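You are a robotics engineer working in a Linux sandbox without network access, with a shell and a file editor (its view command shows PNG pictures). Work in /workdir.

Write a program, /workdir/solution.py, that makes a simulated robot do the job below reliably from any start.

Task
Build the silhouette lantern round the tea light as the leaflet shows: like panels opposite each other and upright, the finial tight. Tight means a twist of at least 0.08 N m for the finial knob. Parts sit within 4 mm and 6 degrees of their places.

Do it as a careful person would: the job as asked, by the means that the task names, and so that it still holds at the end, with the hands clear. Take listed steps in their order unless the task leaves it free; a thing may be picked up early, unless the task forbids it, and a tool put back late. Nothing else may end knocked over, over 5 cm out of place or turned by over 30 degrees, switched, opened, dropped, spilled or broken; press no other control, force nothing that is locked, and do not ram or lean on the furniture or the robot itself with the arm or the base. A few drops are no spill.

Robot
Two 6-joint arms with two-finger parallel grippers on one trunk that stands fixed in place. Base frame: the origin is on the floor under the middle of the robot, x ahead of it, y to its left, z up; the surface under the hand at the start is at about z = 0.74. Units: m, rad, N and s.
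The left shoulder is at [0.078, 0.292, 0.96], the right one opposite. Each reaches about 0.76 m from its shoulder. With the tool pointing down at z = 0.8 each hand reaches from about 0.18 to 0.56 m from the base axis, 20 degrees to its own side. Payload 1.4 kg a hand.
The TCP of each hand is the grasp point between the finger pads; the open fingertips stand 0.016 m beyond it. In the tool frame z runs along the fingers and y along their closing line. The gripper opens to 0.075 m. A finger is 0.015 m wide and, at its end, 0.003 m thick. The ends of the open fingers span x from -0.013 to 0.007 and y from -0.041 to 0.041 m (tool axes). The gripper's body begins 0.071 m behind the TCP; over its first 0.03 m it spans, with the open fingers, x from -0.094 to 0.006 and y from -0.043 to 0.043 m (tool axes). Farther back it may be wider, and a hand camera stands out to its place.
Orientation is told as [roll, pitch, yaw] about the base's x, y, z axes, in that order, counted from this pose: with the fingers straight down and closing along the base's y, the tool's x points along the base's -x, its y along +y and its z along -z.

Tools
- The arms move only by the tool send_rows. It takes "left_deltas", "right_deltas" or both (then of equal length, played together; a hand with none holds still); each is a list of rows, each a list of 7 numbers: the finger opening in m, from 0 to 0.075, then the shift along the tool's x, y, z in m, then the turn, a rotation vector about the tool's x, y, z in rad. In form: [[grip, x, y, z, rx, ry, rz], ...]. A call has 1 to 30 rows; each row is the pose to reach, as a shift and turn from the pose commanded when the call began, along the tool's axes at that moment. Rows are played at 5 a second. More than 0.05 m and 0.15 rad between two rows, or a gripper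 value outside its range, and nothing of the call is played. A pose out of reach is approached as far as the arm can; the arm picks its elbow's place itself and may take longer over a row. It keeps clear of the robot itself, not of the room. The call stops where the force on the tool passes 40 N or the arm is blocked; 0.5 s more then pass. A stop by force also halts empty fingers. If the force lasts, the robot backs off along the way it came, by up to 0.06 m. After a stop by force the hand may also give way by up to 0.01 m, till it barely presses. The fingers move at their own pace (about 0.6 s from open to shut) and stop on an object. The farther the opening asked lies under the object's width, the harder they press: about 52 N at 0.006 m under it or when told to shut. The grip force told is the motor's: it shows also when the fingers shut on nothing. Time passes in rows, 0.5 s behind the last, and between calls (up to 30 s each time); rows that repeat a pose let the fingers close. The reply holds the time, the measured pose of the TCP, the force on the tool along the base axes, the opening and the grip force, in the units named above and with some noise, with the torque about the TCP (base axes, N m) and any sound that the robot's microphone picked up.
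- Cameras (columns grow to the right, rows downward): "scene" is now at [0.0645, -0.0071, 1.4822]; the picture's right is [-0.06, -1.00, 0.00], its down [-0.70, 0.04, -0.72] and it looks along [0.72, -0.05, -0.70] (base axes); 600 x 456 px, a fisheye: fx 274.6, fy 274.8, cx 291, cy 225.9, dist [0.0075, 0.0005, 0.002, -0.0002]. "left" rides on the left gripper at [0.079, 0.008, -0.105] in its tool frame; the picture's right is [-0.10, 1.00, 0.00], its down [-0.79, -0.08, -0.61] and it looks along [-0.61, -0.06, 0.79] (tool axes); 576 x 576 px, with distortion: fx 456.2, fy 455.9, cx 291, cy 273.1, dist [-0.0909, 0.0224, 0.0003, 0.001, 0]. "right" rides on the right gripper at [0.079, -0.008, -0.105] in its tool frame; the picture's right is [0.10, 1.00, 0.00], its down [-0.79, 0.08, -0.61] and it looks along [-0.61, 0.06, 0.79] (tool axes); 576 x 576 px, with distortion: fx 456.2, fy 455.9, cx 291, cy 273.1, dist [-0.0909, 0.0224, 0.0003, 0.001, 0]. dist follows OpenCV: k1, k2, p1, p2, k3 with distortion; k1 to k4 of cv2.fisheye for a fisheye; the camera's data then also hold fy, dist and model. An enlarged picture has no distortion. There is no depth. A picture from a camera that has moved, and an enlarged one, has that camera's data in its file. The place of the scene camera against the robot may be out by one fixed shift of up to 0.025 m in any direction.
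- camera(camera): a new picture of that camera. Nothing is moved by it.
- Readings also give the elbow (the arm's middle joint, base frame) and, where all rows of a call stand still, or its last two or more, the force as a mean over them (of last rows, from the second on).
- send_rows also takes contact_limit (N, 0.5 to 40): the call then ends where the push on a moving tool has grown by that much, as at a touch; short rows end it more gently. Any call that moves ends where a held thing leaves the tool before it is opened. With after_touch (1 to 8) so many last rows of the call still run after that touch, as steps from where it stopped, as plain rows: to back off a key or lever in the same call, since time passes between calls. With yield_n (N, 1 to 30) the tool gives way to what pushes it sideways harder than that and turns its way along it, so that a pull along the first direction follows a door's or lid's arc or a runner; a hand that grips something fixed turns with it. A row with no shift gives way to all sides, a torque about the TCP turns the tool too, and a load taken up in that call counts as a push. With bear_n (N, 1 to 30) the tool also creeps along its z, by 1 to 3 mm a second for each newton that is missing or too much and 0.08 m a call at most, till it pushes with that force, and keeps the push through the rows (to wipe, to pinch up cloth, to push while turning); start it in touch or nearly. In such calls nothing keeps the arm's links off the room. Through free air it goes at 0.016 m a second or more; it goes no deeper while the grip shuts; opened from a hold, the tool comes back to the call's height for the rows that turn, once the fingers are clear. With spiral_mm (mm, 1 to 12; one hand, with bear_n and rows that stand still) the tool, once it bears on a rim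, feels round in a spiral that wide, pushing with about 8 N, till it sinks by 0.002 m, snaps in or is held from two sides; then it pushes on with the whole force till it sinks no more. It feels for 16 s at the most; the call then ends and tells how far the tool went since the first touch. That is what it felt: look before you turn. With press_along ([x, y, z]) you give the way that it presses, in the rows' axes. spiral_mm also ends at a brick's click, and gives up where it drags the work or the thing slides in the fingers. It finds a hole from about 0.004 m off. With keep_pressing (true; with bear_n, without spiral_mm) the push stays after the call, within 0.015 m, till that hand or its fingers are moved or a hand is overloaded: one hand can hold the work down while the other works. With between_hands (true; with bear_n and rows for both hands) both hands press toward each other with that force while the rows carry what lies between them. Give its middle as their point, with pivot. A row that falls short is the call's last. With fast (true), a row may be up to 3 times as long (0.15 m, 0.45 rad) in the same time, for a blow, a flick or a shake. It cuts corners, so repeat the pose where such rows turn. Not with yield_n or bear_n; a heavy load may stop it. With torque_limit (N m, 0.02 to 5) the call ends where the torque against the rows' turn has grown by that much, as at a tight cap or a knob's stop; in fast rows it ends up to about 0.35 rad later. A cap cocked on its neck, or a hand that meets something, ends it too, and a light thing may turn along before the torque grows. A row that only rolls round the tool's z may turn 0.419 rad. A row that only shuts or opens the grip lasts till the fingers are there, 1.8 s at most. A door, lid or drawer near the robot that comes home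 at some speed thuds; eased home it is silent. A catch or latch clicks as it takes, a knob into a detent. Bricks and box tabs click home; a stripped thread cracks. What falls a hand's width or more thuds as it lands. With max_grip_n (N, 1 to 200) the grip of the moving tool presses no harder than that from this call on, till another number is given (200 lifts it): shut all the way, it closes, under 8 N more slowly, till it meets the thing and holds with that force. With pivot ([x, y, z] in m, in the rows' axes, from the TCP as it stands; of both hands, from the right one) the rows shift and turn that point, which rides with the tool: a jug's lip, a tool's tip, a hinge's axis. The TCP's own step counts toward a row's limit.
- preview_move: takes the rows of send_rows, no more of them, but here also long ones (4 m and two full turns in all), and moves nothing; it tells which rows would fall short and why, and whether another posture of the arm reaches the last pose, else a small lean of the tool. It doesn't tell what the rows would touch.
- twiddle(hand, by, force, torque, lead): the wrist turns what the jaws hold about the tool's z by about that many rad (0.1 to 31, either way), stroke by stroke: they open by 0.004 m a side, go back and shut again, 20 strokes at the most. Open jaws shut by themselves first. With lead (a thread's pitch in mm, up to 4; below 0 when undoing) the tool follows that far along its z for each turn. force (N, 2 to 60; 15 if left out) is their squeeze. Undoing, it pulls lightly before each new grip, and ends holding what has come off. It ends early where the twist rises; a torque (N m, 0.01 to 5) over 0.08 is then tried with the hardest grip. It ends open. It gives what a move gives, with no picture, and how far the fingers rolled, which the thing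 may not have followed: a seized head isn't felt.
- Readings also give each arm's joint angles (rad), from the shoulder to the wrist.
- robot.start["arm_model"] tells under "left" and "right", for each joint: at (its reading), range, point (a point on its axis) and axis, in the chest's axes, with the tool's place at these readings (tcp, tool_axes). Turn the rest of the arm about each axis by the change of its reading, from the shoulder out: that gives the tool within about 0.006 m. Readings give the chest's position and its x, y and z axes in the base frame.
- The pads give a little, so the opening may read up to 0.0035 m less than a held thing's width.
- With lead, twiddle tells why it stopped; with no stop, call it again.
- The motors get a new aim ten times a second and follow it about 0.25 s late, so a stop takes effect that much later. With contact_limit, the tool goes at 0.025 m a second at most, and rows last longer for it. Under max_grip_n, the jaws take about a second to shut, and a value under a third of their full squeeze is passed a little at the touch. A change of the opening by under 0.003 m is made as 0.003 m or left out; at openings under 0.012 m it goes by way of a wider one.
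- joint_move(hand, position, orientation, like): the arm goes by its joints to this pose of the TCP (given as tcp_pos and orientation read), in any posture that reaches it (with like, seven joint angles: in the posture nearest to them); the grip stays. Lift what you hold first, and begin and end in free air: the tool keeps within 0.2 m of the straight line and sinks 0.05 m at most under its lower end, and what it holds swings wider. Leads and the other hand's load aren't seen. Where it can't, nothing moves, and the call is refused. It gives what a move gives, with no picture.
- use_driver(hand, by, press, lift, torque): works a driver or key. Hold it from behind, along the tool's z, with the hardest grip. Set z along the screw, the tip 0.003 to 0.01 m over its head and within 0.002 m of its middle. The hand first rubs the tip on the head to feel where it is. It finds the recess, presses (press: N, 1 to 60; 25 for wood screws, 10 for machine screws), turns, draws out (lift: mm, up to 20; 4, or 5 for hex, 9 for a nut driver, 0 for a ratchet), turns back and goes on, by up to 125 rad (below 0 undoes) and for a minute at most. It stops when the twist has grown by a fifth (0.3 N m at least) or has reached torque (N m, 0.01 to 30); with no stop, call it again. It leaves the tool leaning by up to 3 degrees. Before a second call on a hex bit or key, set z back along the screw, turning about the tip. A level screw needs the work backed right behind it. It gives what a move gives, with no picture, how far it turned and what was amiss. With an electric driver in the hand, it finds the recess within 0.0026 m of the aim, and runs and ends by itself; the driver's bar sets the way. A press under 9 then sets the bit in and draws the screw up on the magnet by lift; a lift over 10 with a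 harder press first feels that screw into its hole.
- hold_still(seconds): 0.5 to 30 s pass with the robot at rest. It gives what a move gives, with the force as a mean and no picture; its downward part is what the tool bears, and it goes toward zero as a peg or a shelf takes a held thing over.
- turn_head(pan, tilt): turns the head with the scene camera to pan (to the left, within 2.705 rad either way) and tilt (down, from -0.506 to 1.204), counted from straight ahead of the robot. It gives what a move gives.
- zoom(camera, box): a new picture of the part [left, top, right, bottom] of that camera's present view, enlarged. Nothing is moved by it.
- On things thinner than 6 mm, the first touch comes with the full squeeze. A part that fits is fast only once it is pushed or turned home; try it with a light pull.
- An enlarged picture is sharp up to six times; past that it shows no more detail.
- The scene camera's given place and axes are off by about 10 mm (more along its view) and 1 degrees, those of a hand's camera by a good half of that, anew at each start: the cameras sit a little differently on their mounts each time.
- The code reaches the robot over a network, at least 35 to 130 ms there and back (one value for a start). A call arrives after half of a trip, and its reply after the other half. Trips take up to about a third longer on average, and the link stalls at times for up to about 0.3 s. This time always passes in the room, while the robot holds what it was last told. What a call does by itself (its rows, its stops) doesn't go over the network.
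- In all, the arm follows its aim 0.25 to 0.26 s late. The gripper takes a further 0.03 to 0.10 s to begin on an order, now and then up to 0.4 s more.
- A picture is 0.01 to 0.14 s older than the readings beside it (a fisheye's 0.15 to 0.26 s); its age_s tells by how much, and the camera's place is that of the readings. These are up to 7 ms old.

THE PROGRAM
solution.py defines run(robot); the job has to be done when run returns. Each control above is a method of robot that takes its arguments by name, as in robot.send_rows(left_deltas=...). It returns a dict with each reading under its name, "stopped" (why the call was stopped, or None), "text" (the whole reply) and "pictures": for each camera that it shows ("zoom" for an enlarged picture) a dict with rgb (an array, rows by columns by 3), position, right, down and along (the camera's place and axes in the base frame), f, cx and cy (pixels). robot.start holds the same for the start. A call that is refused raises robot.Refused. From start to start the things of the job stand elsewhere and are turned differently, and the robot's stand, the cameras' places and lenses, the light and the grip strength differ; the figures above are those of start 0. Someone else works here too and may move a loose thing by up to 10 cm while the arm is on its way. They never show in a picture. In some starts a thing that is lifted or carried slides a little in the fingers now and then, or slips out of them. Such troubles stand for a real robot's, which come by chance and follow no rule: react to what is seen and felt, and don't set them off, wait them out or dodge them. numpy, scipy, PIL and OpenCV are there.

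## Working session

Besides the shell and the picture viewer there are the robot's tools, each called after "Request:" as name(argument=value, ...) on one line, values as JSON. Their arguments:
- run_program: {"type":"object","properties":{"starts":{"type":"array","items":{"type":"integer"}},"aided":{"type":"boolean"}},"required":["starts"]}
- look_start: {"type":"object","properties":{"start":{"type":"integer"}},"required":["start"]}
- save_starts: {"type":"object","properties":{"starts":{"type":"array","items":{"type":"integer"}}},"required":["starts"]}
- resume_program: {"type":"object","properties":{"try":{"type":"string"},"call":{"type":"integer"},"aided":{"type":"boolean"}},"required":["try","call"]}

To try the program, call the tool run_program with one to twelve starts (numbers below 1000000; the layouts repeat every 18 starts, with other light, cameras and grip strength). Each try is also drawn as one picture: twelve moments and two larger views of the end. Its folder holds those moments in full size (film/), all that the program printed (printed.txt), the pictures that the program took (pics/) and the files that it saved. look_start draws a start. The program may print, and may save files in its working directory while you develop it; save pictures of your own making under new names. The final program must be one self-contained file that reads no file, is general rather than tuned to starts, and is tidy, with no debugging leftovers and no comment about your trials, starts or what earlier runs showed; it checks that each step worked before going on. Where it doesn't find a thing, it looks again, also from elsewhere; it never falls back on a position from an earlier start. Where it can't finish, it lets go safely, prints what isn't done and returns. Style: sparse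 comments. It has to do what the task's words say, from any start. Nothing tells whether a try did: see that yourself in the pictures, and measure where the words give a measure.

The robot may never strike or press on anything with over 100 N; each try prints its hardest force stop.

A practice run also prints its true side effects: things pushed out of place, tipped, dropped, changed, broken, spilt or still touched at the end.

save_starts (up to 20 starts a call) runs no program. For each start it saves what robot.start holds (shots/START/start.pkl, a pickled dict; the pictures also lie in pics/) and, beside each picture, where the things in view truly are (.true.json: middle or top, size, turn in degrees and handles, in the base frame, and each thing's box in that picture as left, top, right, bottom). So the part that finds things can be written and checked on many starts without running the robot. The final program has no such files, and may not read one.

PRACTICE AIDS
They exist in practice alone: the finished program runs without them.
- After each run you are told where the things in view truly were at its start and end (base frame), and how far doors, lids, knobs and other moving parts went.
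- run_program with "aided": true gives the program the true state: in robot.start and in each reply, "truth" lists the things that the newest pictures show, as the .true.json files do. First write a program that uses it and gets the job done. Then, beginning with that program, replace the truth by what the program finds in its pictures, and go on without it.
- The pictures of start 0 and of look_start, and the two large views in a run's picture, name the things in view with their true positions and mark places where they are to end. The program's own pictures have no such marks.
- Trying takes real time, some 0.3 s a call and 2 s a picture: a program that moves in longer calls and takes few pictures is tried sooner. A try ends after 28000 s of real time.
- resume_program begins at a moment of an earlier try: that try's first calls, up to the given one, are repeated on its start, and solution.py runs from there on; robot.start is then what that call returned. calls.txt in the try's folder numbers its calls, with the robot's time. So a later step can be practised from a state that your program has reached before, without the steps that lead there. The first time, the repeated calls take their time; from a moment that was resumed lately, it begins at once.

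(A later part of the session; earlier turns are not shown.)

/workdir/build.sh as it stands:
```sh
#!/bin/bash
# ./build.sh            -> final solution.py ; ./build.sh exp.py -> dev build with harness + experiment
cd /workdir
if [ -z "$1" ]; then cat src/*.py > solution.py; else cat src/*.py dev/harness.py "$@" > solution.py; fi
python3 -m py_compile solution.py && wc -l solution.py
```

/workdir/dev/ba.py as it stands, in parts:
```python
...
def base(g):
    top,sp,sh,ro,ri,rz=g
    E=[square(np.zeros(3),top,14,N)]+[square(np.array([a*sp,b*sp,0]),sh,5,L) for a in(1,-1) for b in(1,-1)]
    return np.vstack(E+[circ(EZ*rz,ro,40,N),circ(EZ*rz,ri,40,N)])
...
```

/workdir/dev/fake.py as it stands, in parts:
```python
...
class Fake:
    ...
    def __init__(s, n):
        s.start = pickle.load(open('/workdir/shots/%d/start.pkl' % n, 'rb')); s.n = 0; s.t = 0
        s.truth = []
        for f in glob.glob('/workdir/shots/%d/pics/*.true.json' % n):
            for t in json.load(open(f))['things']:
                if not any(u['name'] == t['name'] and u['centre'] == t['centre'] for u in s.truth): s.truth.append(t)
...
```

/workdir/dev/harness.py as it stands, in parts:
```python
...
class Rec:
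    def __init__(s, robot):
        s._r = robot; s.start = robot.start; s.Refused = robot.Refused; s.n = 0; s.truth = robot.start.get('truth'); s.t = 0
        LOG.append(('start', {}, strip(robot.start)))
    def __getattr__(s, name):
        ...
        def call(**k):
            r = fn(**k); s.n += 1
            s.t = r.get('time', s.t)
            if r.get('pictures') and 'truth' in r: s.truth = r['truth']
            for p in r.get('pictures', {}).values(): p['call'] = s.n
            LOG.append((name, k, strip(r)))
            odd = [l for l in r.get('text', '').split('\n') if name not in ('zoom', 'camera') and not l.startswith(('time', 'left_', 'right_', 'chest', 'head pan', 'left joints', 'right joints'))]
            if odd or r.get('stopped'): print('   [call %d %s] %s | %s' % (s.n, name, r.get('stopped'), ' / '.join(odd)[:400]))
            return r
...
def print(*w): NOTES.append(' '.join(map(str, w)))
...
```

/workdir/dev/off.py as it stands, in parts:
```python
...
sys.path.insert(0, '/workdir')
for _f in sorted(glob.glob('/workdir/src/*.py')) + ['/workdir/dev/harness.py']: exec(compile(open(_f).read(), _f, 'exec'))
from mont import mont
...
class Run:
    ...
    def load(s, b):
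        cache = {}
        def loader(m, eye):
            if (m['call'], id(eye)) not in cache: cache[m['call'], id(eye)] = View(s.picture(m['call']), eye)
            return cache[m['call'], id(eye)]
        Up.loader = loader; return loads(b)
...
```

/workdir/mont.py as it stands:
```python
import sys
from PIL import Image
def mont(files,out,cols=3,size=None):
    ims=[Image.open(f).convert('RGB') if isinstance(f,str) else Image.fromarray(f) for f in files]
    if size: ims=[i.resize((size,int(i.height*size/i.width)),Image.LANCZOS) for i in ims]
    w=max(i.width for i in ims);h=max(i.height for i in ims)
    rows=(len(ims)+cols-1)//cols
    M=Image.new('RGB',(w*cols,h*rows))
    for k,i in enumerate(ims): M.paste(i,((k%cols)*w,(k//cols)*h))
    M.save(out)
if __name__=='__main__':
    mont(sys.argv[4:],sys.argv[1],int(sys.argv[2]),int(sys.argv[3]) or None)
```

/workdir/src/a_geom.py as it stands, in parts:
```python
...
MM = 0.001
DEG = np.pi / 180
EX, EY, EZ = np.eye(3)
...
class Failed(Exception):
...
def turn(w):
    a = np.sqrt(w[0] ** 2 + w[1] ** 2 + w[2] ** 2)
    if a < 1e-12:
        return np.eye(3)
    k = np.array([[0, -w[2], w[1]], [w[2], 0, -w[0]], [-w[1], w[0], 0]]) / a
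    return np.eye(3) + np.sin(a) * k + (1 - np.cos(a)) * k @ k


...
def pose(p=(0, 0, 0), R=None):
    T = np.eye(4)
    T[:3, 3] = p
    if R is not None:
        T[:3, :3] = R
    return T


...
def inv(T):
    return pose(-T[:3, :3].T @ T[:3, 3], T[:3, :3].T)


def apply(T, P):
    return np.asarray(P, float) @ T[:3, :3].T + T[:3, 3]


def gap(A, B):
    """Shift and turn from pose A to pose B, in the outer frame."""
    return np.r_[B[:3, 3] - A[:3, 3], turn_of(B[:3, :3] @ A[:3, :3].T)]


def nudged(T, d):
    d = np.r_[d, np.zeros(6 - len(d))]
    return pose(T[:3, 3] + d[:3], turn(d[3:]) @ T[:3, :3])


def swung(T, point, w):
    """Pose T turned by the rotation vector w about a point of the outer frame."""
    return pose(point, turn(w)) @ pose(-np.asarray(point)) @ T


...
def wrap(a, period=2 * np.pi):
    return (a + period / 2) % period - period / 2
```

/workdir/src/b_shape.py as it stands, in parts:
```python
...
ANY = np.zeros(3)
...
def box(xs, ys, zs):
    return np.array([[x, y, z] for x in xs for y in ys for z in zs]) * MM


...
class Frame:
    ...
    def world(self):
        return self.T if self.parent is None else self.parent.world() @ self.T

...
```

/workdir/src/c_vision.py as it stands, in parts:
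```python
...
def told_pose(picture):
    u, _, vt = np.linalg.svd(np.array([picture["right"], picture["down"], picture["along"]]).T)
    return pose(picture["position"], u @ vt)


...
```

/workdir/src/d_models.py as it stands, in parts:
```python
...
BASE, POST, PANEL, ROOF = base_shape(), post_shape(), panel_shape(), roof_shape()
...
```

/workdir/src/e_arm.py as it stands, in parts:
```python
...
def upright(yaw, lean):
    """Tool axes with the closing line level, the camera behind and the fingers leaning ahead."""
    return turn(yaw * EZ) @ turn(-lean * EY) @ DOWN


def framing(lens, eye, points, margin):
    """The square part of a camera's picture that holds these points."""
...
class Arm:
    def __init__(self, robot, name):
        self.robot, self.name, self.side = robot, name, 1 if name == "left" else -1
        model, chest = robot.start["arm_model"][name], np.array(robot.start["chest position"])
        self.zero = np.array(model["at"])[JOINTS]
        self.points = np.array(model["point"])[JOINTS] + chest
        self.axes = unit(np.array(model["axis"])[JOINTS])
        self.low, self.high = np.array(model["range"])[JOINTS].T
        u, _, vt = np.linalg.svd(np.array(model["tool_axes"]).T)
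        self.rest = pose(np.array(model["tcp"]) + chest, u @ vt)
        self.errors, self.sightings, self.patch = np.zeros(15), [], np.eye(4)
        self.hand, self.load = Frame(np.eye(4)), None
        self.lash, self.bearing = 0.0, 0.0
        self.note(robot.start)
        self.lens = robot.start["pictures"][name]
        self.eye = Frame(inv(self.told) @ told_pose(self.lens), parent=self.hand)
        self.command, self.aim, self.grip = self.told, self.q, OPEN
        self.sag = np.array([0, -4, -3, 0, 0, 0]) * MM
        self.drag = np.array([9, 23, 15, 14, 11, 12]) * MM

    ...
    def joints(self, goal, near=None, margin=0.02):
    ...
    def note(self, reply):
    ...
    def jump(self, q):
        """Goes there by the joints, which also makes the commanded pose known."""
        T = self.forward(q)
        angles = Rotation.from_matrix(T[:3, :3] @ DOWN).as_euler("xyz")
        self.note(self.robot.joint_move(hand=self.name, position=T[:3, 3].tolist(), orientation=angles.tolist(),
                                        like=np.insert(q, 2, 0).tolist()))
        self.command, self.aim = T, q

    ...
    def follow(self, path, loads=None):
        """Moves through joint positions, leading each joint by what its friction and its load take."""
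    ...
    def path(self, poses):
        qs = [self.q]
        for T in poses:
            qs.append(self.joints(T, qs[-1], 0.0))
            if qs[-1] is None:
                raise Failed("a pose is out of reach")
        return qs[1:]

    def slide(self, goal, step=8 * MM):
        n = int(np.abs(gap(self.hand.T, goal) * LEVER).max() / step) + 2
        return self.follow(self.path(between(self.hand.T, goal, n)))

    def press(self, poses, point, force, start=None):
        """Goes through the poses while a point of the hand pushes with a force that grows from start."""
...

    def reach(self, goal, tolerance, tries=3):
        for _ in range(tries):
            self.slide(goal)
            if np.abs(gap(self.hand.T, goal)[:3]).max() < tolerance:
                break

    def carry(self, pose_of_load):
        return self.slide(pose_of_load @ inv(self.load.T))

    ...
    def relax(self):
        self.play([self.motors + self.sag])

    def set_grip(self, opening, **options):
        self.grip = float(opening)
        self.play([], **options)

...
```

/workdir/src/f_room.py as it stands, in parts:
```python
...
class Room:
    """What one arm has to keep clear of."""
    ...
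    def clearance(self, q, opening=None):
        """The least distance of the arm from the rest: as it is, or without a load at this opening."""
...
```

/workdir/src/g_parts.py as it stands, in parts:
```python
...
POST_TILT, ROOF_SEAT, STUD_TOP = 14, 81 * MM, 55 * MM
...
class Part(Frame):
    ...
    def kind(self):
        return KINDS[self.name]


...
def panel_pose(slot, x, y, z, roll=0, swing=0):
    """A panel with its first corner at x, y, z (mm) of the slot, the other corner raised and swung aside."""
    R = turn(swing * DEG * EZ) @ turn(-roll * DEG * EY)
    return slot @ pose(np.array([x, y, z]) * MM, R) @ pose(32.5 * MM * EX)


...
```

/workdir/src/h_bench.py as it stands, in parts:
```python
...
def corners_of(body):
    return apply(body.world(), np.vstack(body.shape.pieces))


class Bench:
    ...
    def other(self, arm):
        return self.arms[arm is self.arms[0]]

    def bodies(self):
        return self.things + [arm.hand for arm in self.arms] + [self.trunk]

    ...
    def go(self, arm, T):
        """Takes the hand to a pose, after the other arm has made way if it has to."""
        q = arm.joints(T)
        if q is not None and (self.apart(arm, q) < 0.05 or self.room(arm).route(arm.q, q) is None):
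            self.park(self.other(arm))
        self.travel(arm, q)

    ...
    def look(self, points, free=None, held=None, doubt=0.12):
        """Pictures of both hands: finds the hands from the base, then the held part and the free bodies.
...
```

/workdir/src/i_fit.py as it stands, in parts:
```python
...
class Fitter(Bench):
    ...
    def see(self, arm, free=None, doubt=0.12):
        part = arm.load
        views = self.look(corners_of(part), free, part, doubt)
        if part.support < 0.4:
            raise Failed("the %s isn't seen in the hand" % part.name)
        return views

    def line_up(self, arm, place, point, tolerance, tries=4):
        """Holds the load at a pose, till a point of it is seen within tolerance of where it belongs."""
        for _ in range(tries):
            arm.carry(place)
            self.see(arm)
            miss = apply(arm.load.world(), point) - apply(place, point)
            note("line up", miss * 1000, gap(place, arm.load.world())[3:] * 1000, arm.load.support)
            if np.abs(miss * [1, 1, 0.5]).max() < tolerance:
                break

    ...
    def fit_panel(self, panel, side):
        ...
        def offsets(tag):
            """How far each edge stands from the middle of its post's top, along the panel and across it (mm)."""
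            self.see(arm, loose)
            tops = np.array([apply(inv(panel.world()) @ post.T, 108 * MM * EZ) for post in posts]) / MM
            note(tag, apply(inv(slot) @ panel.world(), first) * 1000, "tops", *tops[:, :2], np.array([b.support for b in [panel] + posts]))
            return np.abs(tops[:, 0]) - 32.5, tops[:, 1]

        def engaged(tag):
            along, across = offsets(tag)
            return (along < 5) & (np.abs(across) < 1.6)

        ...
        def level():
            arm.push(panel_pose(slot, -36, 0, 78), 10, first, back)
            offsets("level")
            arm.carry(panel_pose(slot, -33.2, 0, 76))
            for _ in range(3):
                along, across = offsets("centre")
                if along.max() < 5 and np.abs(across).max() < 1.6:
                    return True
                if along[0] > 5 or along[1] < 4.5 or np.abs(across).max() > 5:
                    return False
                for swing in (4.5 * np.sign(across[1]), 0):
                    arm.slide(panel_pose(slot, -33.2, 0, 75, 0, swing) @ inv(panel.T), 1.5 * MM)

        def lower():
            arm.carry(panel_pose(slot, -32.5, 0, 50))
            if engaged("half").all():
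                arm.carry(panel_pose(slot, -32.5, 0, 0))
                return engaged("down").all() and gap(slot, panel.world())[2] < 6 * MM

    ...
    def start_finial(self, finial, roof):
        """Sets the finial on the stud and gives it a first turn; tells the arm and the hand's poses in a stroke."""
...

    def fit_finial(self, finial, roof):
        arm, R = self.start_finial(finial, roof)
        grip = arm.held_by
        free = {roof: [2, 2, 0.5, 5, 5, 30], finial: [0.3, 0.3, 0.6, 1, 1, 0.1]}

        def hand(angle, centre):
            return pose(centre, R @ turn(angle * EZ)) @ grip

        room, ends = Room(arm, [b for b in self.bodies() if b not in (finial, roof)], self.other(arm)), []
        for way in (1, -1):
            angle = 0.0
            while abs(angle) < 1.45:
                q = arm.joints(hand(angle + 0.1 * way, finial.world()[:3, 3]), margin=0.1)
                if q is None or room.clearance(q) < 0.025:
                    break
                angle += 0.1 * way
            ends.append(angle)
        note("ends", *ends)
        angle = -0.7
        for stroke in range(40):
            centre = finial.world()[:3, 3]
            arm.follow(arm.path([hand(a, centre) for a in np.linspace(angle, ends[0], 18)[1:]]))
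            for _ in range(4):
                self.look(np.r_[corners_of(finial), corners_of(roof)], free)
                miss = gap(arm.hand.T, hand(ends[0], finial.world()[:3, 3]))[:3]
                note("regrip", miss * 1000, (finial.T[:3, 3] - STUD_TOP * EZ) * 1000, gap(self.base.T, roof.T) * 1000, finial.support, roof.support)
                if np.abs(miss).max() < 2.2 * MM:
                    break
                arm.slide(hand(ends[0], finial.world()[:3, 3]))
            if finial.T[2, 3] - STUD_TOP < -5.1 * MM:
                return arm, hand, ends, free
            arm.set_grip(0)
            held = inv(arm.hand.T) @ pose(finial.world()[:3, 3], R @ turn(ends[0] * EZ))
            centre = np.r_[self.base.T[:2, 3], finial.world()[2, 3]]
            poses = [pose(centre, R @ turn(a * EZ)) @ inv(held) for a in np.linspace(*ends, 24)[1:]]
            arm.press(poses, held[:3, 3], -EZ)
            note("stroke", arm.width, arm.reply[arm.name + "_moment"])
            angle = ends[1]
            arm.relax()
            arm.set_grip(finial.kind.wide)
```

```bash
cd /workdir
python3 - <<'EOF'
def sub(f,a,b,n=1):
    s=open(f).read(); assert s.count(a)>=1,(f,a); open(f,'w').write(s.replace(a,b,n))
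s=open('src/i_fit.py').read()
a=s.index("    def fit_finial(self")
s=s[:a]+'''    def fit_finial(self, finial, roof):
        """Screws the finial down in strokes, till the fingers slip on it at a twist well above the one asked."""
        arm, R = self.start_finial(finial, roof)
        grip, points = arm.held_by, np.r_[corners_of(finial), corners_of(roof)]
        free = {roof: [2, 2, 0.5, 5, 5, 30], finial: [0.3, 0.3, 0.6, 1, 1, 0.1]}

        def axis(angle, centre=None):
            x, y, z = finial.world()[:3, 3]
            return pose([x, y, z] if centre is None else [*centre[:2, 3], z], R @ turn(angle * EZ))

        room, ends = Room(arm, [b for b in self.bodies() if b not in (finial, roof)], self.other(arm)), [0.0, 0.0]
        for k, step in enumerate((0.1, -0.1)):
            while abs(ends[k]) < 1.45:
                q = arm.joints(axis(ends[k] + step) @ grip, margin=0.1)
                if q is None or room.clearance(q) < 0.025:
                    break
                ends[k] += step
        note("ends", *ends)
        angle, force, idle = -0.7, 26, []
        for _ in range(int(60 / max(ends[0] - ends[1], 0.8))):
            arm.follow(arm.path([axis(a) @ grip for a in np.linspace(angle, ends[0], 18)[1:]]))
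            self.look(points, free)
            note("regrip", gap(arm.hand.T, axis(ends[0]) @ grip)[:3] * 1000, (finial.T[:3, 3] - STUD_TOP * EZ) * 1000, gap(self.base.T, roof.T) * 1000, finial.support, roof.support)
            if min(finial.support, roof.support) < 0.4:
                raise Failed("the finial isn't seen on the roof")
            arm.reach(axis(ends[0]) @ grip, 1.8 * MM)
            arm.set_grip(0, max_grip_n=force)
            held, depth, twists = inv(arm.hand.T) @ axis(ends[0]), (STUD_TOP - finial.T[2, 3]) / MM, [0, 0]
            for piece in np.array_split(np.linspace(*ends, 25)[1:], 6 if depth > 5.5 else 1):
                arm.press([axis(a, self.base.T) @ inv(held) for a in piece], held[:3, 3], -EZ)
                angle = piece[-1]
                twists.append(arm.reply[arm.name + "_moment"][2])
                if depth > 5.5 and idle and min(twists[-2:]) > np.median(idle) + 0.11:
                    note("tight", np.array(twists), np.median(idle))
                    return self.leave_finial(arm, finial, roof, free)
            note("stroke", arm.width, np.array(twists))
            idle += twists[-1:] * (depth < 5.5)
            force = min(force + 5 * (depth > 6.8), 40)
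            arm.relax()
            arm.set_grip(finial.kind.wide)
        raise Failed("the finial doesn't get tight")

    def leave_finial(self, arm, finial, roof, free):
        """The posts have play in their sockets: stands the lantern straight before letting go."""
        seat = self.base.T @ pose(ROOF_SEAT * EZ)
        arm.relax()
        for _ in range(3):
            self.look(corners_of(roof), free)
            miss = gap(roof.T, seat) * [1, 1, 0, 0, 0, 1]
            miss[5] = wrap(miss[5], 90 * DEG)
            note("straighten", miss * 1000)
            if np.linalg.norm(miss[:2]) < 1.5 * MM and abs(miss[5]) < 1.5 * DEG:
                break
            before = arm.hand.T
            arm.slide(nudged(swung(before, roof.T[:3, 3], miss[3:]), miss[:3]))
            roof.T = nudged(roof.T, miss * 0.7)
        arm.relax()
        arm.set_grip(finial.kind.wide)
        arm.slide(nudged(arm.hand.T, 0.035 * EZ))
        finial.fitted = True
'''
s=s.replace("""            arm.carry(place)
            self.see(arm)
            miss = apply(arm.load.world(), point)""","""            arm.reach(place @ inv(arm.load.T), tolerance, apply(arm.load.T, point), 5)
            self.see(arm)
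            miss = apply(arm.load.world(), point)""")
s=s.replace("tolerance, tries=4):","tolerance, tries=3):")
s=s.replace("""                if along[0] > 5 or along[1] < 4.5 or np.abs(across).max() > 5:
                    return False
                for swing in (4.5 * np.sign(across[1]), 0):
                    arm.slide(panel_pose(slot, -33.2, 0, 75, 0, swing) @ inv(panel.T), 1.5 * MM)
""","""                if along[0] > 5 or along[1] < 4.5 or np.abs(across).max() > 5:
                    return False
                x = np.clip(-33 - 0.5 * (apply(inv(slot) @ panel.world(), first)[0] / MM + 33), -34, -32)
                for swing in (4.5 * np.sign(across[1]), 0):
                    arm.slide(panel_pose(slot, x, 0, 76, 0, swing) @ inv(panel.T), 1.5 * MM)
""").replace("""            offsets("level")
            arm.carry(panel_pose(slot, -33.2, 0, 76))
            for _ in range(3):""","""            arm.carry(panel_pose(slot, -33, 0, 76))
            for _ in range(4):""")
s=s.replace("""                return engaged("down").all() and gap(slot, panel.world())[2] < 6 * MM""","""                self.see(arm, loose)
                return gap(slot, panel.world())[2] < 6 * MM""")
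open('src/i_fit.py','w').write(s)
sub('src/e_arm.py','''    def reach(self, goal, tolerance, tries=3):
        for _ in range(tries):
            self.slide(goal)
            if np.abs(gap(self.hand.T, goal)[:3]).max() < tolerance:
                break
''','''    def reach(self, goal, tolerance, point=ANY, tries=3):
        for _ in range(tries):
            if np.abs((apply(self.hand.T, point) - apply(goal, point)) * [1, 1, 0.7]).max() > tolerance:
                self.slide(goal)
''')
import pickle,numpy as np
np.set_printoptions(suppress=True,precision=3,linewidth=200)
for n in range(18):
    s=pickle.load(open('shots/%d/start.pkl'%n,'rb')); p=s['pictures']['scene']
    print(n,s['left_tcp_pos'],s['right_tcp_pos'],np.round(s['left_orientation'],2),s['head pan, tilt'],p['position'],p['f'],p['rgb'].shape,s['chest position'])
EOF
```

```text
0 [0.2835, 0.1775, 1.0305] [0.2935, -0.4128, 0.9677] [-0.01 -0.   -0.01] [-0.065, 0.771] [ 0.065 -0.007  1.482] 274.6 (456, 600, 3) [-0.0002, 0.0001, 0.9601]
1 [0.2498, 0.4797, 0.968] [0.3173, -0.0962, 0.9723] [0.01 0.01 0.01] [-0.253, 1.201] [ 0.022 -0.018  1.443] 274.6 (456, 600, 3) [0.0, 0.0002, 0.9599]
2 [0.2428, 0.4841, 0.9684] [0.2797, -0.4402, 0.9687] [0.   0.01 0.01] [0.459, 1.201] [0.017 0.031 1.443] 274.6 (456, 600, 3) [-0.0001, 0.0, 0.9601]
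3 [0.2066, 0.5172, 0.9688] [0.2664, -0.0398, 1.0028] [0.01 0.01 0.02] [0.002, 0.759] [0.066 0.    1.484] 274.6 (456, 600, 3) [0.0002, -0.0002, 0.9599]
4 [0.2637, 0.4569, 0.9709] [0.3154, -0.1098, 0.9713] [-0.01  0.02  0.01] [-0.265, 0.932] [ 0.048 -0.025  1.466] 274.6 (456, 600, 3) [-0.0, -0.0, 0.9602]
5 [0.291, 0.2698, 0.9707] [0.2689, -0.0449, 0.9722] [ 0.01  0.   -0.  ] [0.55, 0.958] [0.035 0.05  1.463] 274.6 (456, 600, 3) [0.0001, 0.0, 0.96]
6 [0.2364, 0.4913, 0.9693] [0.2828, -0.4325, 0.9688] [-0.    0.02  0.01] [-0.293, 0.831] [ 0.056 -0.031  1.476] 274.6 (456, 600, 3) [0.0001, -0.0001, 0.96]
7 [0.276, 0.4415, 0.9934] [0.3016, -0.1393, 1.0059] [0.01 0.01 0.01] [0.216, 1.189] [0.024 0.015 1.444] 274.6 (456, 600, 3) [0.0001, 0.0001, 0.9602]
8 [0.2612, 0.4708, 1.0198] [0.3094, -0.1372, 0.9766] [ 0.   -0.    0.01] [-0.216, 1.201] [ 0.023 -0.015  1.443] 274.6 (456, 600, 3) [0.0, -0.0001, 0.96]
9 [0.3161, 0.2386, 0.9704] [0.2835, -0.4249, 1.0041] [ 0.01  0.   -0.01] [0.262, 1.094] [0.033 0.021 1.451] 274.6 (456, 600, 3) [-0.0001, 0.0, 0.9601]
10 [0.2643, 0.4593, 0.97] [0.2628, -0.4662, 0.9686] [-0.    0.01  0.02] [0.127, 0.73] [0.067 0.015 1.487] 274.6 (456, 600, 3) [0.0001, -0.0001, 0.96]
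11 [0.2717, 0.4569, 0.9694] [0.2573, -0.4716, 0.9698] [0.   0.   0.01] [0.061, 0.845] [0.059 0.006 1.474] 274.6 (456, 600, 3) [0.0002, 0.0, 0.9599]
12 [0.2792, 0.441, 0.969] [0.2912, -0.1605, 0.9712] [-0.    0.01  0.02] [-0.29, 1.201] [ 0.021 -0.02   1.443] 274.6 (456, 600, 3) [0.0, 0.0002, 0.9599]
13 [0.2533, 0.4732, 1.0167] [0.2719, -0.4529, 0.9687] [0.   0.01 0.01] [0.339, 1.115] [0.029 0.026 1.449] 274.6 (456, 600, 3) [-0.0001, 0.0001, 0.9601]
14 [0.2491, 0.4797, 0.9702] [0.312, -0.1165, 0.9721] [0.   0.   0.01] [-0.22, 1.201] [ 0.023 -0.015  1.443] 274.6 (456, 600, 3) [0.0002, 0.0001, 0.9602]
15 [0.2711, 0.4488, 0.9914] [0.2966, -0.1494, 0.9711] [0.01 0.01 0.01] [0.051, 1.201] [0.024 0.004 1.443] 274.6 (456, 600, 3) [-0.0001, -0.0, 0.9601]
16 [0.2536, 0.4745, 0.9689] [0.2737, -0.4486, 0.9917] [-0.    0.    0.01] [0.215, 1.201] [0.023 0.015 1.443] 274.6 (456, 600, 3) [-0.0001, -0.0, 0.9598]
17 [0.327, 0.2251, 0.9706] [0.2858, -0.4232, 0.9684] [ 0.01  0.   -0.01] [0.602, 0.829] [0.042 0.06  1.476] 274.6 (456, 600, 3) [-0.0001, 0.0003, 0.96]
```

```bash
cd /workdir && cat > dev/exp10.py <<'EOF'
def dev_main(robot):
    job = Fitter(robot); T = []
    for a in job.arms: a.jump(a.joints(pose([.17, a.side * .58, 1.0], upright(a.side * 1.0, 0))))
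    robot.turn_head(pan=0, tilt=1.0)
    lens = robot.camera(camera='scene')['pictures']['scene']; T.append(robot.truth)
    for x in (.27, .56):
        for y in (.35, 0, -.35):
            robot.zoom(camera='scene', box=framing(lens, told_pose(lens), box((-165, 165), (-200, 200), (750, 800)) + [x, y, 0], 0)); T.append(robot.truth)
    pickle.dump(T, open('truth.pkl', 'wb'))
EOF
./build.sh dev/exp10.py
```

```text
1555 solution.py
```

Request:
run_program(starts=[18,25], aided=true)

```text
start 18: the program crashed; ended at 5 s after 10 calls; force stops 0; side effects: none; picture: runs/015_start18/film.png
truly, at the start (base frame, m): battery tea light middle [0.37, 0.319, 0.766], turned 70.0 degrees; corner post middle [0.427, 0.298, 0.803], turned -90.0 degrees; corner post middle [0.427, 0.253, 0.803], turned -90.0 degrees; corner post middle [0.427, 0.208, 0.803], turned -90.0 degrees; corner post middle [0.427, 0.163, 0.803], turned -90.0 degrees; fir tree panel middle [0.455, -0.12, 0.792], turned -90.0 degrees; butterfly panel middle [0.455, -0.22, 0.792], turned -90.0 degrees; fir tree panel middle [0.365, -0.22, 0.792], turned -90.0 degrees; butterfly panel middle [0.365, -0.12, 0.792], turned -90.0 degrees; lantern roof middle [0.279, -0.175, 0.776], turned 60.0 degrees; finial knob middle [0.251, 0.195, 0.764], turned 125.0 degrees; lantern base middle [0.372, 0.03, 0.765], turned -90.0 degrees; green job board middle [0.342, 0.03, 0.756], turned -90.0 degrees; pendant box middle [0.372, -0.66, 0.749], turned -86.0 degrees; wax tin middle [0.462, -0.66, 0.748], turned -90.0 degrees; lantern leaflet middle [0.639, 0.001, 0.873], turned -82.0 degrees
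truly, at the end (base frame, m): battery tea light middle [0.37, 0.319, 0.766], turned 70.0 degrees; corner post middle [0.427, 0.298, 0.803], turned -90.0 degrees; corner post middle [0.427, 0.253, 0.803], turned -90.0 degrees; corner post middle [0.427, 0.208, 0.803], turned -90.0 degrees; corner post middle [0.427, 0.163, 0.803], turned -90.0 degrees; fir tree panel middle [0.455, -0.12, 0.792], turned -90.0 degrees; butterfly panel middle [0.455, -0.22, 0.792], turned -90.0 degrees; fir tree panel middle [0.365, -0.22, 0.792], turned -90.0 degrees; butterfly panel middle [0.365, -0.12, 0.792], turned -90.0 degrees; lantern roof middle [0.279, -0.175, 0.776], turned 60.0 degrees; finial knob middle [0.251, 0.195, 0.764], turned 125.0 degrees; pendant box middle [0.372, -0.66, 0.749], turned -86.0 degrees; wax tin middle [0.462, -0.66, 0.748], turned -90.0 degrees
Traceback (most recent call last):
  File "solution.py", line 1508, in run
    open('notes.txt', 'w').write('\n'.join(NOTES) + '\n'); import builtins; builtins.print(NOTES[-2][-300:])
                                                                                           ~~~~~^^^^
IndexError: list index out of range

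start 25: the program crashed; ended at 5 s after 10 calls; force stops 0; side effects: none; picture: runs/015_start25/film.png
truly, at the start (base frame, m): battery tea light middle [0.552, 0.125, 0.763], turned 52.0 degrees; corner post middle [0.477, 0.147, 0.803], turned -90.0 degrees; corner post middle [0.477, 0.102, 0.803], turned -90.0 degrees; corner post middle [0.477, 0.057, 0.803], turned -90.0 degrees; corner post middle [0.477, 0.012, 0.803], turned -90.0 degrees; fir tree panel middle [0.505, -0.27, 0.792], turned -90.0 degrees; butterfly panel middle [0.505, -0.37, 0.792], turned -90.0 degrees; fir tree panel middle [0.415, -0.37, 0.792], turned -90.0 degrees; butterfly panel middle [0.415, -0.27, 0.792], turned -90.0 degrees; lantern roof middle [0.329, -0.265, 0.776], turned -5.0 degrees; finial knob middle [0.519, 0.198, 0.764], turned 64.0 degrees; lantern base middle [0.422, -0.12, 0.765], turned -90.0 degrees; green job board middle [0.392, -0.12, 0.756], turned -90.0 degrees; lantern leaflet middle [0.669, -0.212, 0.873], turned -91.0 degrees
truly, at the end (base frame, m): battery tea light middle [0.552, 0.125, 0.763], turned 52.0 degrees; corner post middle [0.477, 0.147, 0.803], turned -90.0 degrees; corner post middle [0.477, 0.102, 0.803], turned -90.0 degrees; corner post middle [0.477, 0.057, 0.803], turned -90.0 degrees; corner post middle [0.477, 0.012, 0.803], turned -90.0 degrees; fir tree panel middle [0.505, -0.27, 0.792], turned -90.0 degrees; butterfly panel middle [0.505, -0.37, 0.792], turned -90.0 degrees; fir tree panel middle [0.415, -0.37, 0.792], turned -90.0 degrees; butterfly panel middle [0.415, -0.27, 0.792], turned -90.0 degrees; lantern roof middle [0.329, -0.265, 0.776], turned -5.0 degrees; finial knob middle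 [0.519, 0.198, 0.764], turned 64.0 degrees; pendant box middle [0.422, -0.81, 0.749], turned -86.0 degrees
Traceback (most recent call last):
  File "solution.py", line 1508, in run
    open('notes.txt', 'w').write('\n'.join(NOTES) + '\n'); import builtins; builtins.print(NOTES[-2][-300:])
                                                                                           ~~~~~^^^^
IndexError: list index out of range
```

```bash
cd /workdir && sed -i 's/builtins.print(NOTES\[-2\]\[-300:\])/builtins.print(NOTES[-2:][0][-300:])/' dev/harness.py && ./build.sh dev/exp10.py && ls runs/015_start25 runs/015_start25/pics && cat runs/015_start25/pics/*zoom.json | head -c 900 && python3 -c "
from mont import mont
import glob
f=sorted(glob.glob('runs/015_start25/pics/*zoom.png'))
mont(f[3:]+f[:3],'/tmp/a.png',3,None)"
```

```text
1555 solution.py
runs/015_start25:
calls.txt
film
film.png
notes.txt
pics
printed.txt
solution.py
truth.pkl

runs/015_start25/pics:
000_left.json
000_left.png
000_right.json
000_right.png
000_scene.json
000_scene.png
004_scene.json
004_scene.png
005_zoom.json
005_zoom.png
006_zoom.json
006_zoom.png
007_zoom.json
007_zoom.png
008_zoom.json
008_zoom.png
009_zoom.json
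009_zoom.png
010_zoom.json
010_zoom.png
{"position": [0.0453, 0.0001, 1.459], "right": [0.0007, -1.0, 0.0], "down": [-0.842, -0.0006, -0.5395], "along": [0.5395, 0.0004, -0.842], "f": 756.2, "cx": 739.8, "cy": 36.5, "age_s": 0.199}{"position": [0.0453, 0.0001, 1.459], "right": [0.0007, -1.0, 0.0], "down": [-0.842, -0.0006, -0.5395], "along": [0.5395, 0.0004, -0.842], "f": 851.2, "cx": 299.4, "cy": 47.2, "age_s": 0.218}{"position": [0.0453, 0.0001, 1.459], "right": [0.0007, -1.0, 0.0], "down": [-0.842, -0.0006, -0.5395], "along": [0.5395, 0.0004, -0.842], "f": 756.6, "cx": -140.9, "cy": 36.0, "age_s": 0.218}{"position": [0.0453, 0.0001, 1.459], "right": [0.0007, -1.0, 0.0], "down": [-0.842, -0.0006, -0.5395], "along": [0.5395, 0.0004, -0.842], "f": 986.2, "cx": 751.1, "cy": 372.5, "age_s": 0.204}{"position": [0.0453, 0.0001, 1.459], "right": [0.0007, -1.0, 0.0], "down": [-0.842, -0.0006, -0.5395], "along": [0.5395, 0.0004, -0.8
```

View /tmp/a.png

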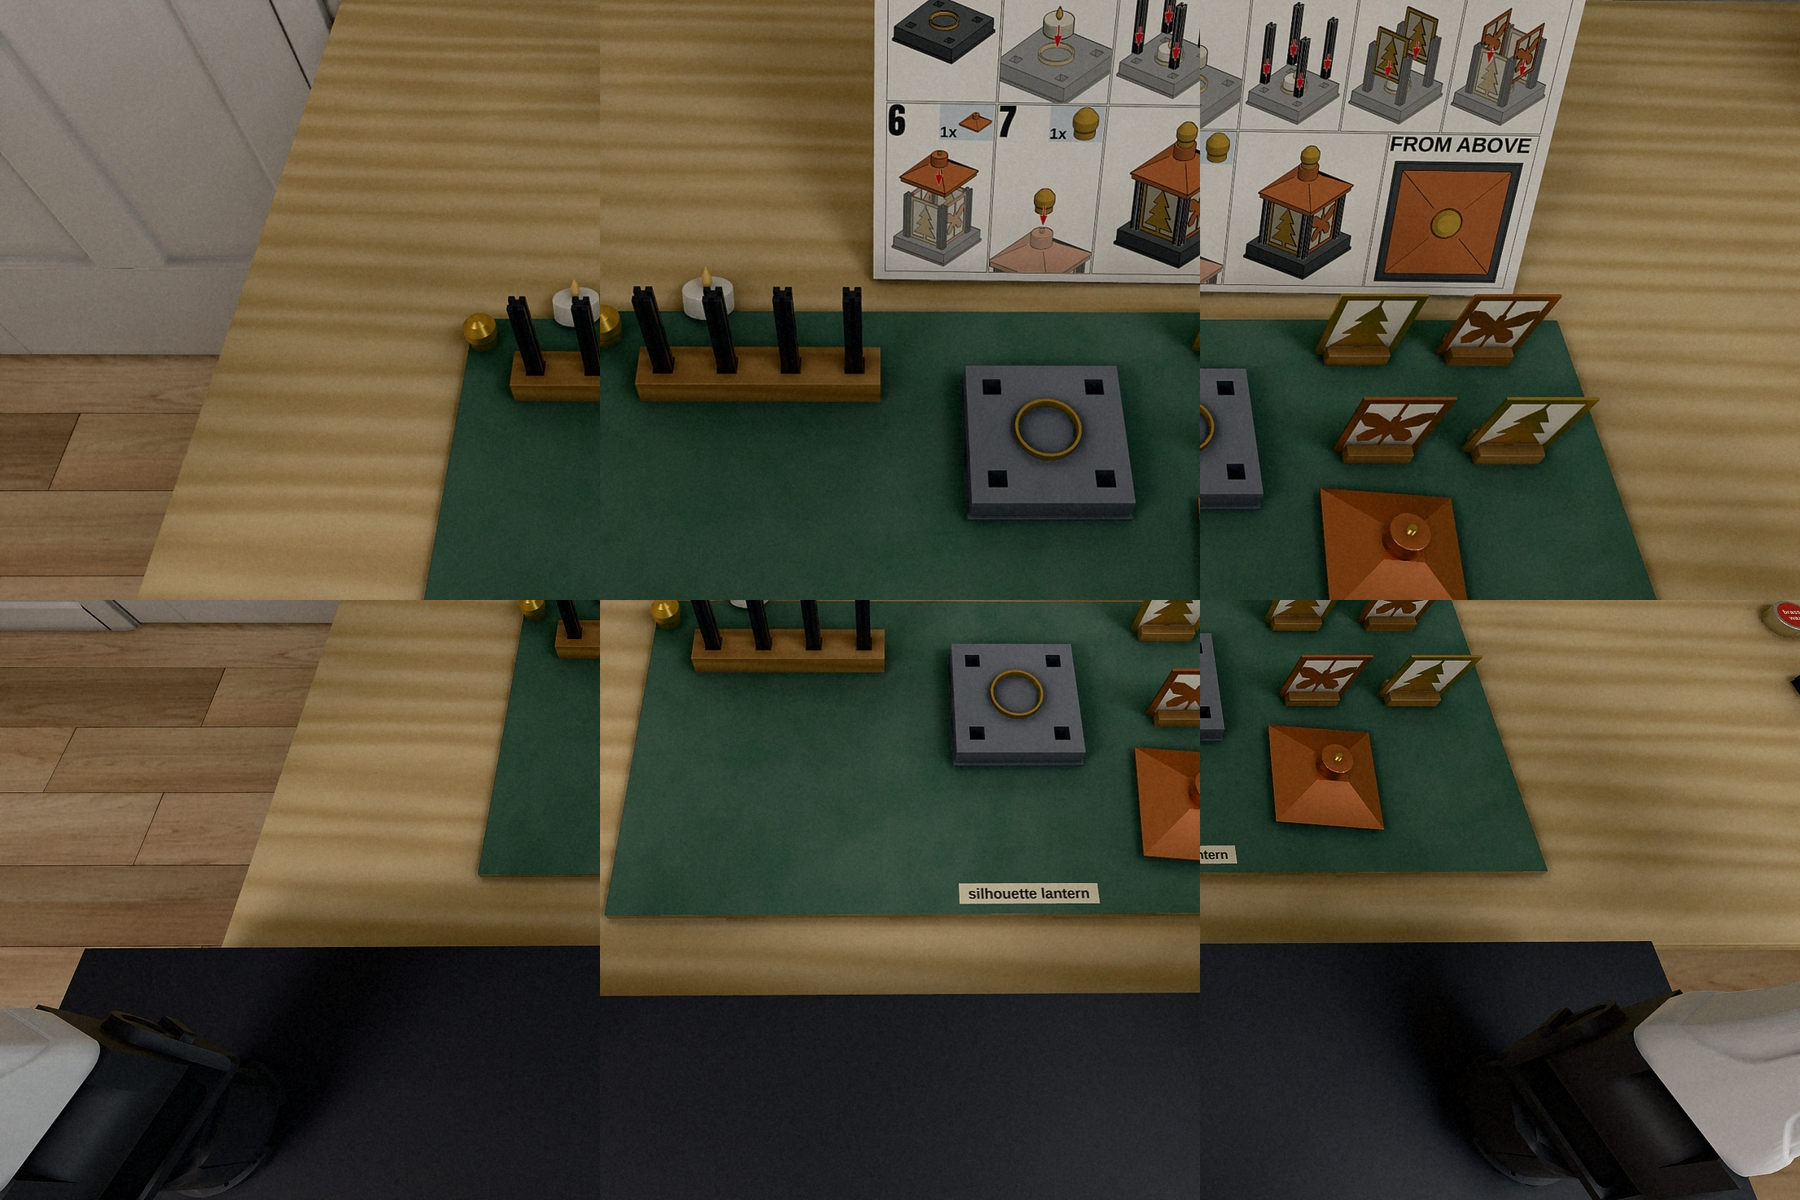

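```bash
cd /workdir && python3 - <<'EOF'
import json,glob
for t in json.load(open(glob.glob('shots/0/pics/*scene.true.json')[0]))['things']: print({k:v for k,v in t.items() if k!='box'})
EOF
cat > src/h_survey.py <<'EOF'


# ---------------------------------------------------------------- finding the kit with the scene camera

def panorama(robot, f=1250.0):
    """One sharp pinhole picture of the work area, put together from enlarged parts."""
    lens = robot.camera(camera="scene")["pictures"]["scene"]
    eye = told_pose(lens)
    P = apply(inv(eye), box((150, 720), (-540, 540), (750,)))
    low, high = (P[:, :2] / P[:, 2:]).min(0), (P[:, :2] / P[:, 2:]).max(0)
    rgb = np.zeros((*((high - low) * f).astype(int)[::-1], 3), np.uint8)
    for rows in np.array_split(np.arange(rgb.shape[0]), 2):
        for columns in np.array_split(np.arange(rgb.shape[1]), 4):
            xy = np.stack(np.meshgrid(columns, rows), -1) / f + low
            rim = xy[::len(rows) // 2 - 1, ::len(columns) // 2 - 1].reshape(-1, 2)
            corners = framing(lens, eye, apply(eye, np.c_[rim, np.ones(len(rim))]), 0.008)
            tile = robot.zoom(camera="scene", box=corners)["pictures"]["zoom"]
            at = [xy[..., 1] * tile["f"] + tile["cy"], xy[..., 0] * tile["f"] + tile["cx"]]
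            for k in range(3):
                rgb[rows[:, None], columns, k] = ndi.map_coordinates(tile["rgb"][..., k], at, order=1, mode="nearest")
    return dict(tile, rgb=rgb, f=f, cx=-low[0] * f, cy=-low[1] * f)
EOF
cat > dev/exp10.py <<'EOF'
def dev_main(robot):
    job = Fitter(robot); T = []
    for a in job.arms: a.jump(a.joints(pose([.17, a.side * .58, 1.0], upright(a.side * 1.0, 0))))
    robot.turn_head(pan=0, tilt=1.1)
    p = panorama(robot); Image.fromarray(p.pop('rgb')).save('pano.png')
    pickle.dump((p, robot.truths), open('pano.pkl', 'wb'))
EOF
python3 - <<'EOF'
s=open('/workdir/dev/harness.py').read()
s=s.replace("s.truth = robot.start.get('truth');","s.truth = robot.start.get('truth'); s.truths = [];").replace("s.truth = r['truth']","s.truth = r['truth']; s.truths.append(s.truth)")
open('/workdir/dev/harness.py','w').write(s)
EOF
./build.sh dev/exp10.py
```

```text
{'name': 'battery tea light', 'centre': [0.37, 0.319, 0.766], 'size': [0.038, 0.038, 0.035], 'yaw': 70.0, 'tilt': 0, 'foot_top_z': [0.749, 0.784]}
{'name': 'corner post', 'centre': [0.427, 0.297, 0.803], 'size': [0.012, 0.012, 0.108], 'yaw': -90.0, 'tilt': 0, 'foot_top_z': [0.749, 0.857]}
{'name': 'corner post', 'centre': [0.427, 0.252, 0.803], 'size': [0.012, 0.012, 0.108], 'yaw': -90.0, 'tilt': 0, 'foot_top_z': [0.749, 0.857]}
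{'name': 'corner post', 'centre': [0.427, 0.207, 0.803], 'size': [0.012, 0.012, 0.108], 'yaw': -90.0, 'tilt': 0, 'foot_top_z': [0.749, 0.857]}
{'name': 'corner post', 'centre': [0.427, 0.162, 0.803], 'size': [0.012, 0.012, 0.108], 'yaw': -90.0, 'tilt': 0, 'foot_top_z': [0.749, 0.857]}
{'name': 'fir tree panel', 'centre': [0.455, -0.12, 0.792], 'size': [0.065, 0.002, 0.086], 'yaw': -90.0, 'tilt': 3, 'foot_top_z': [0.749, 0.835]}
{'name': 'butterfly panel', 'centre': [0.455, -0.22, 0.792], 'size': [0.065, 0.002, 0.086], 'yaw': -90.0, 'tilt': 3, 'foot_top_z': [0.749, 0.835]}
{'name': 'fir tree panel', 'centre': [0.365, -0.22, 0.792], 'size': [0.065, 0.002, 0.086], 'yaw': -90.0, 'tilt': 3, 'foot_top_z': [0.749, 0.835]}
{'name': 'butterfly panel', 'centre': [0.365, -0.12, 0.792], 'size': [0.065, 0.002, 0.086], 'yaw': -90.0, 'tilt': 3, 'foot_top_z': [0.749, 0.835]}
{'name': 'lantern roof', 'centre': [0.279, -0.175, 0.776], 'size': [0.096, 0.096, 0.055], 'yaw': 60.0, 'tilt': 0, 'foot_top_z': [0.749, 0.804]}
{'name': 'finial knob', 'centre': [0.251, 0.195, 0.764], 'size': [0.026, 0.026, 0.031], 'yaw': 125.0, 'tilt': 0, 'foot_top_z': [0.749, 0.78]}
{'name': 'lantern base', 'centre': [0.372, 0.03, 0.765], 'size': [0.112, 0.112, 0.032], 'yaw': -90.0, 'tilt': 0, 'foot_top_z': [0.749, 0.781]}
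{'name': 'green job board', 'centre': [0.342, 0.03, 0.756], 'size': [0.66, 0.3, 0.033], 'yaw': -90.0, 'tilt': 0, 'foot_top_z': [0.74, 0.773]}
{'name': 'pendant box', 'centre': [0.372, -0.66, 0.749], 'size': [0.056, 0.04, 0.018], 'yaw': -86.0, 'tilt': 0, 'foot_top_z': [0.74, 0.758]}
{'name': 'wax tin', 'centre': [0.462, -0.66, 0.748], 'size': [0.038, 0.038, 0.017], 'yaw': -90.0, 'tilt': 0, 'foot_top_z': [0.74, 0.757]}
{'name': 'lantern leaflet', 'centre': [0.639, 0.001, 0.873], 'size': [0.42, 0.193, 0.265], 'yaw': -82.0, 'tilt': 0, 'foot_top_z': [0.74, 1.005]}
1573 solution.py
```

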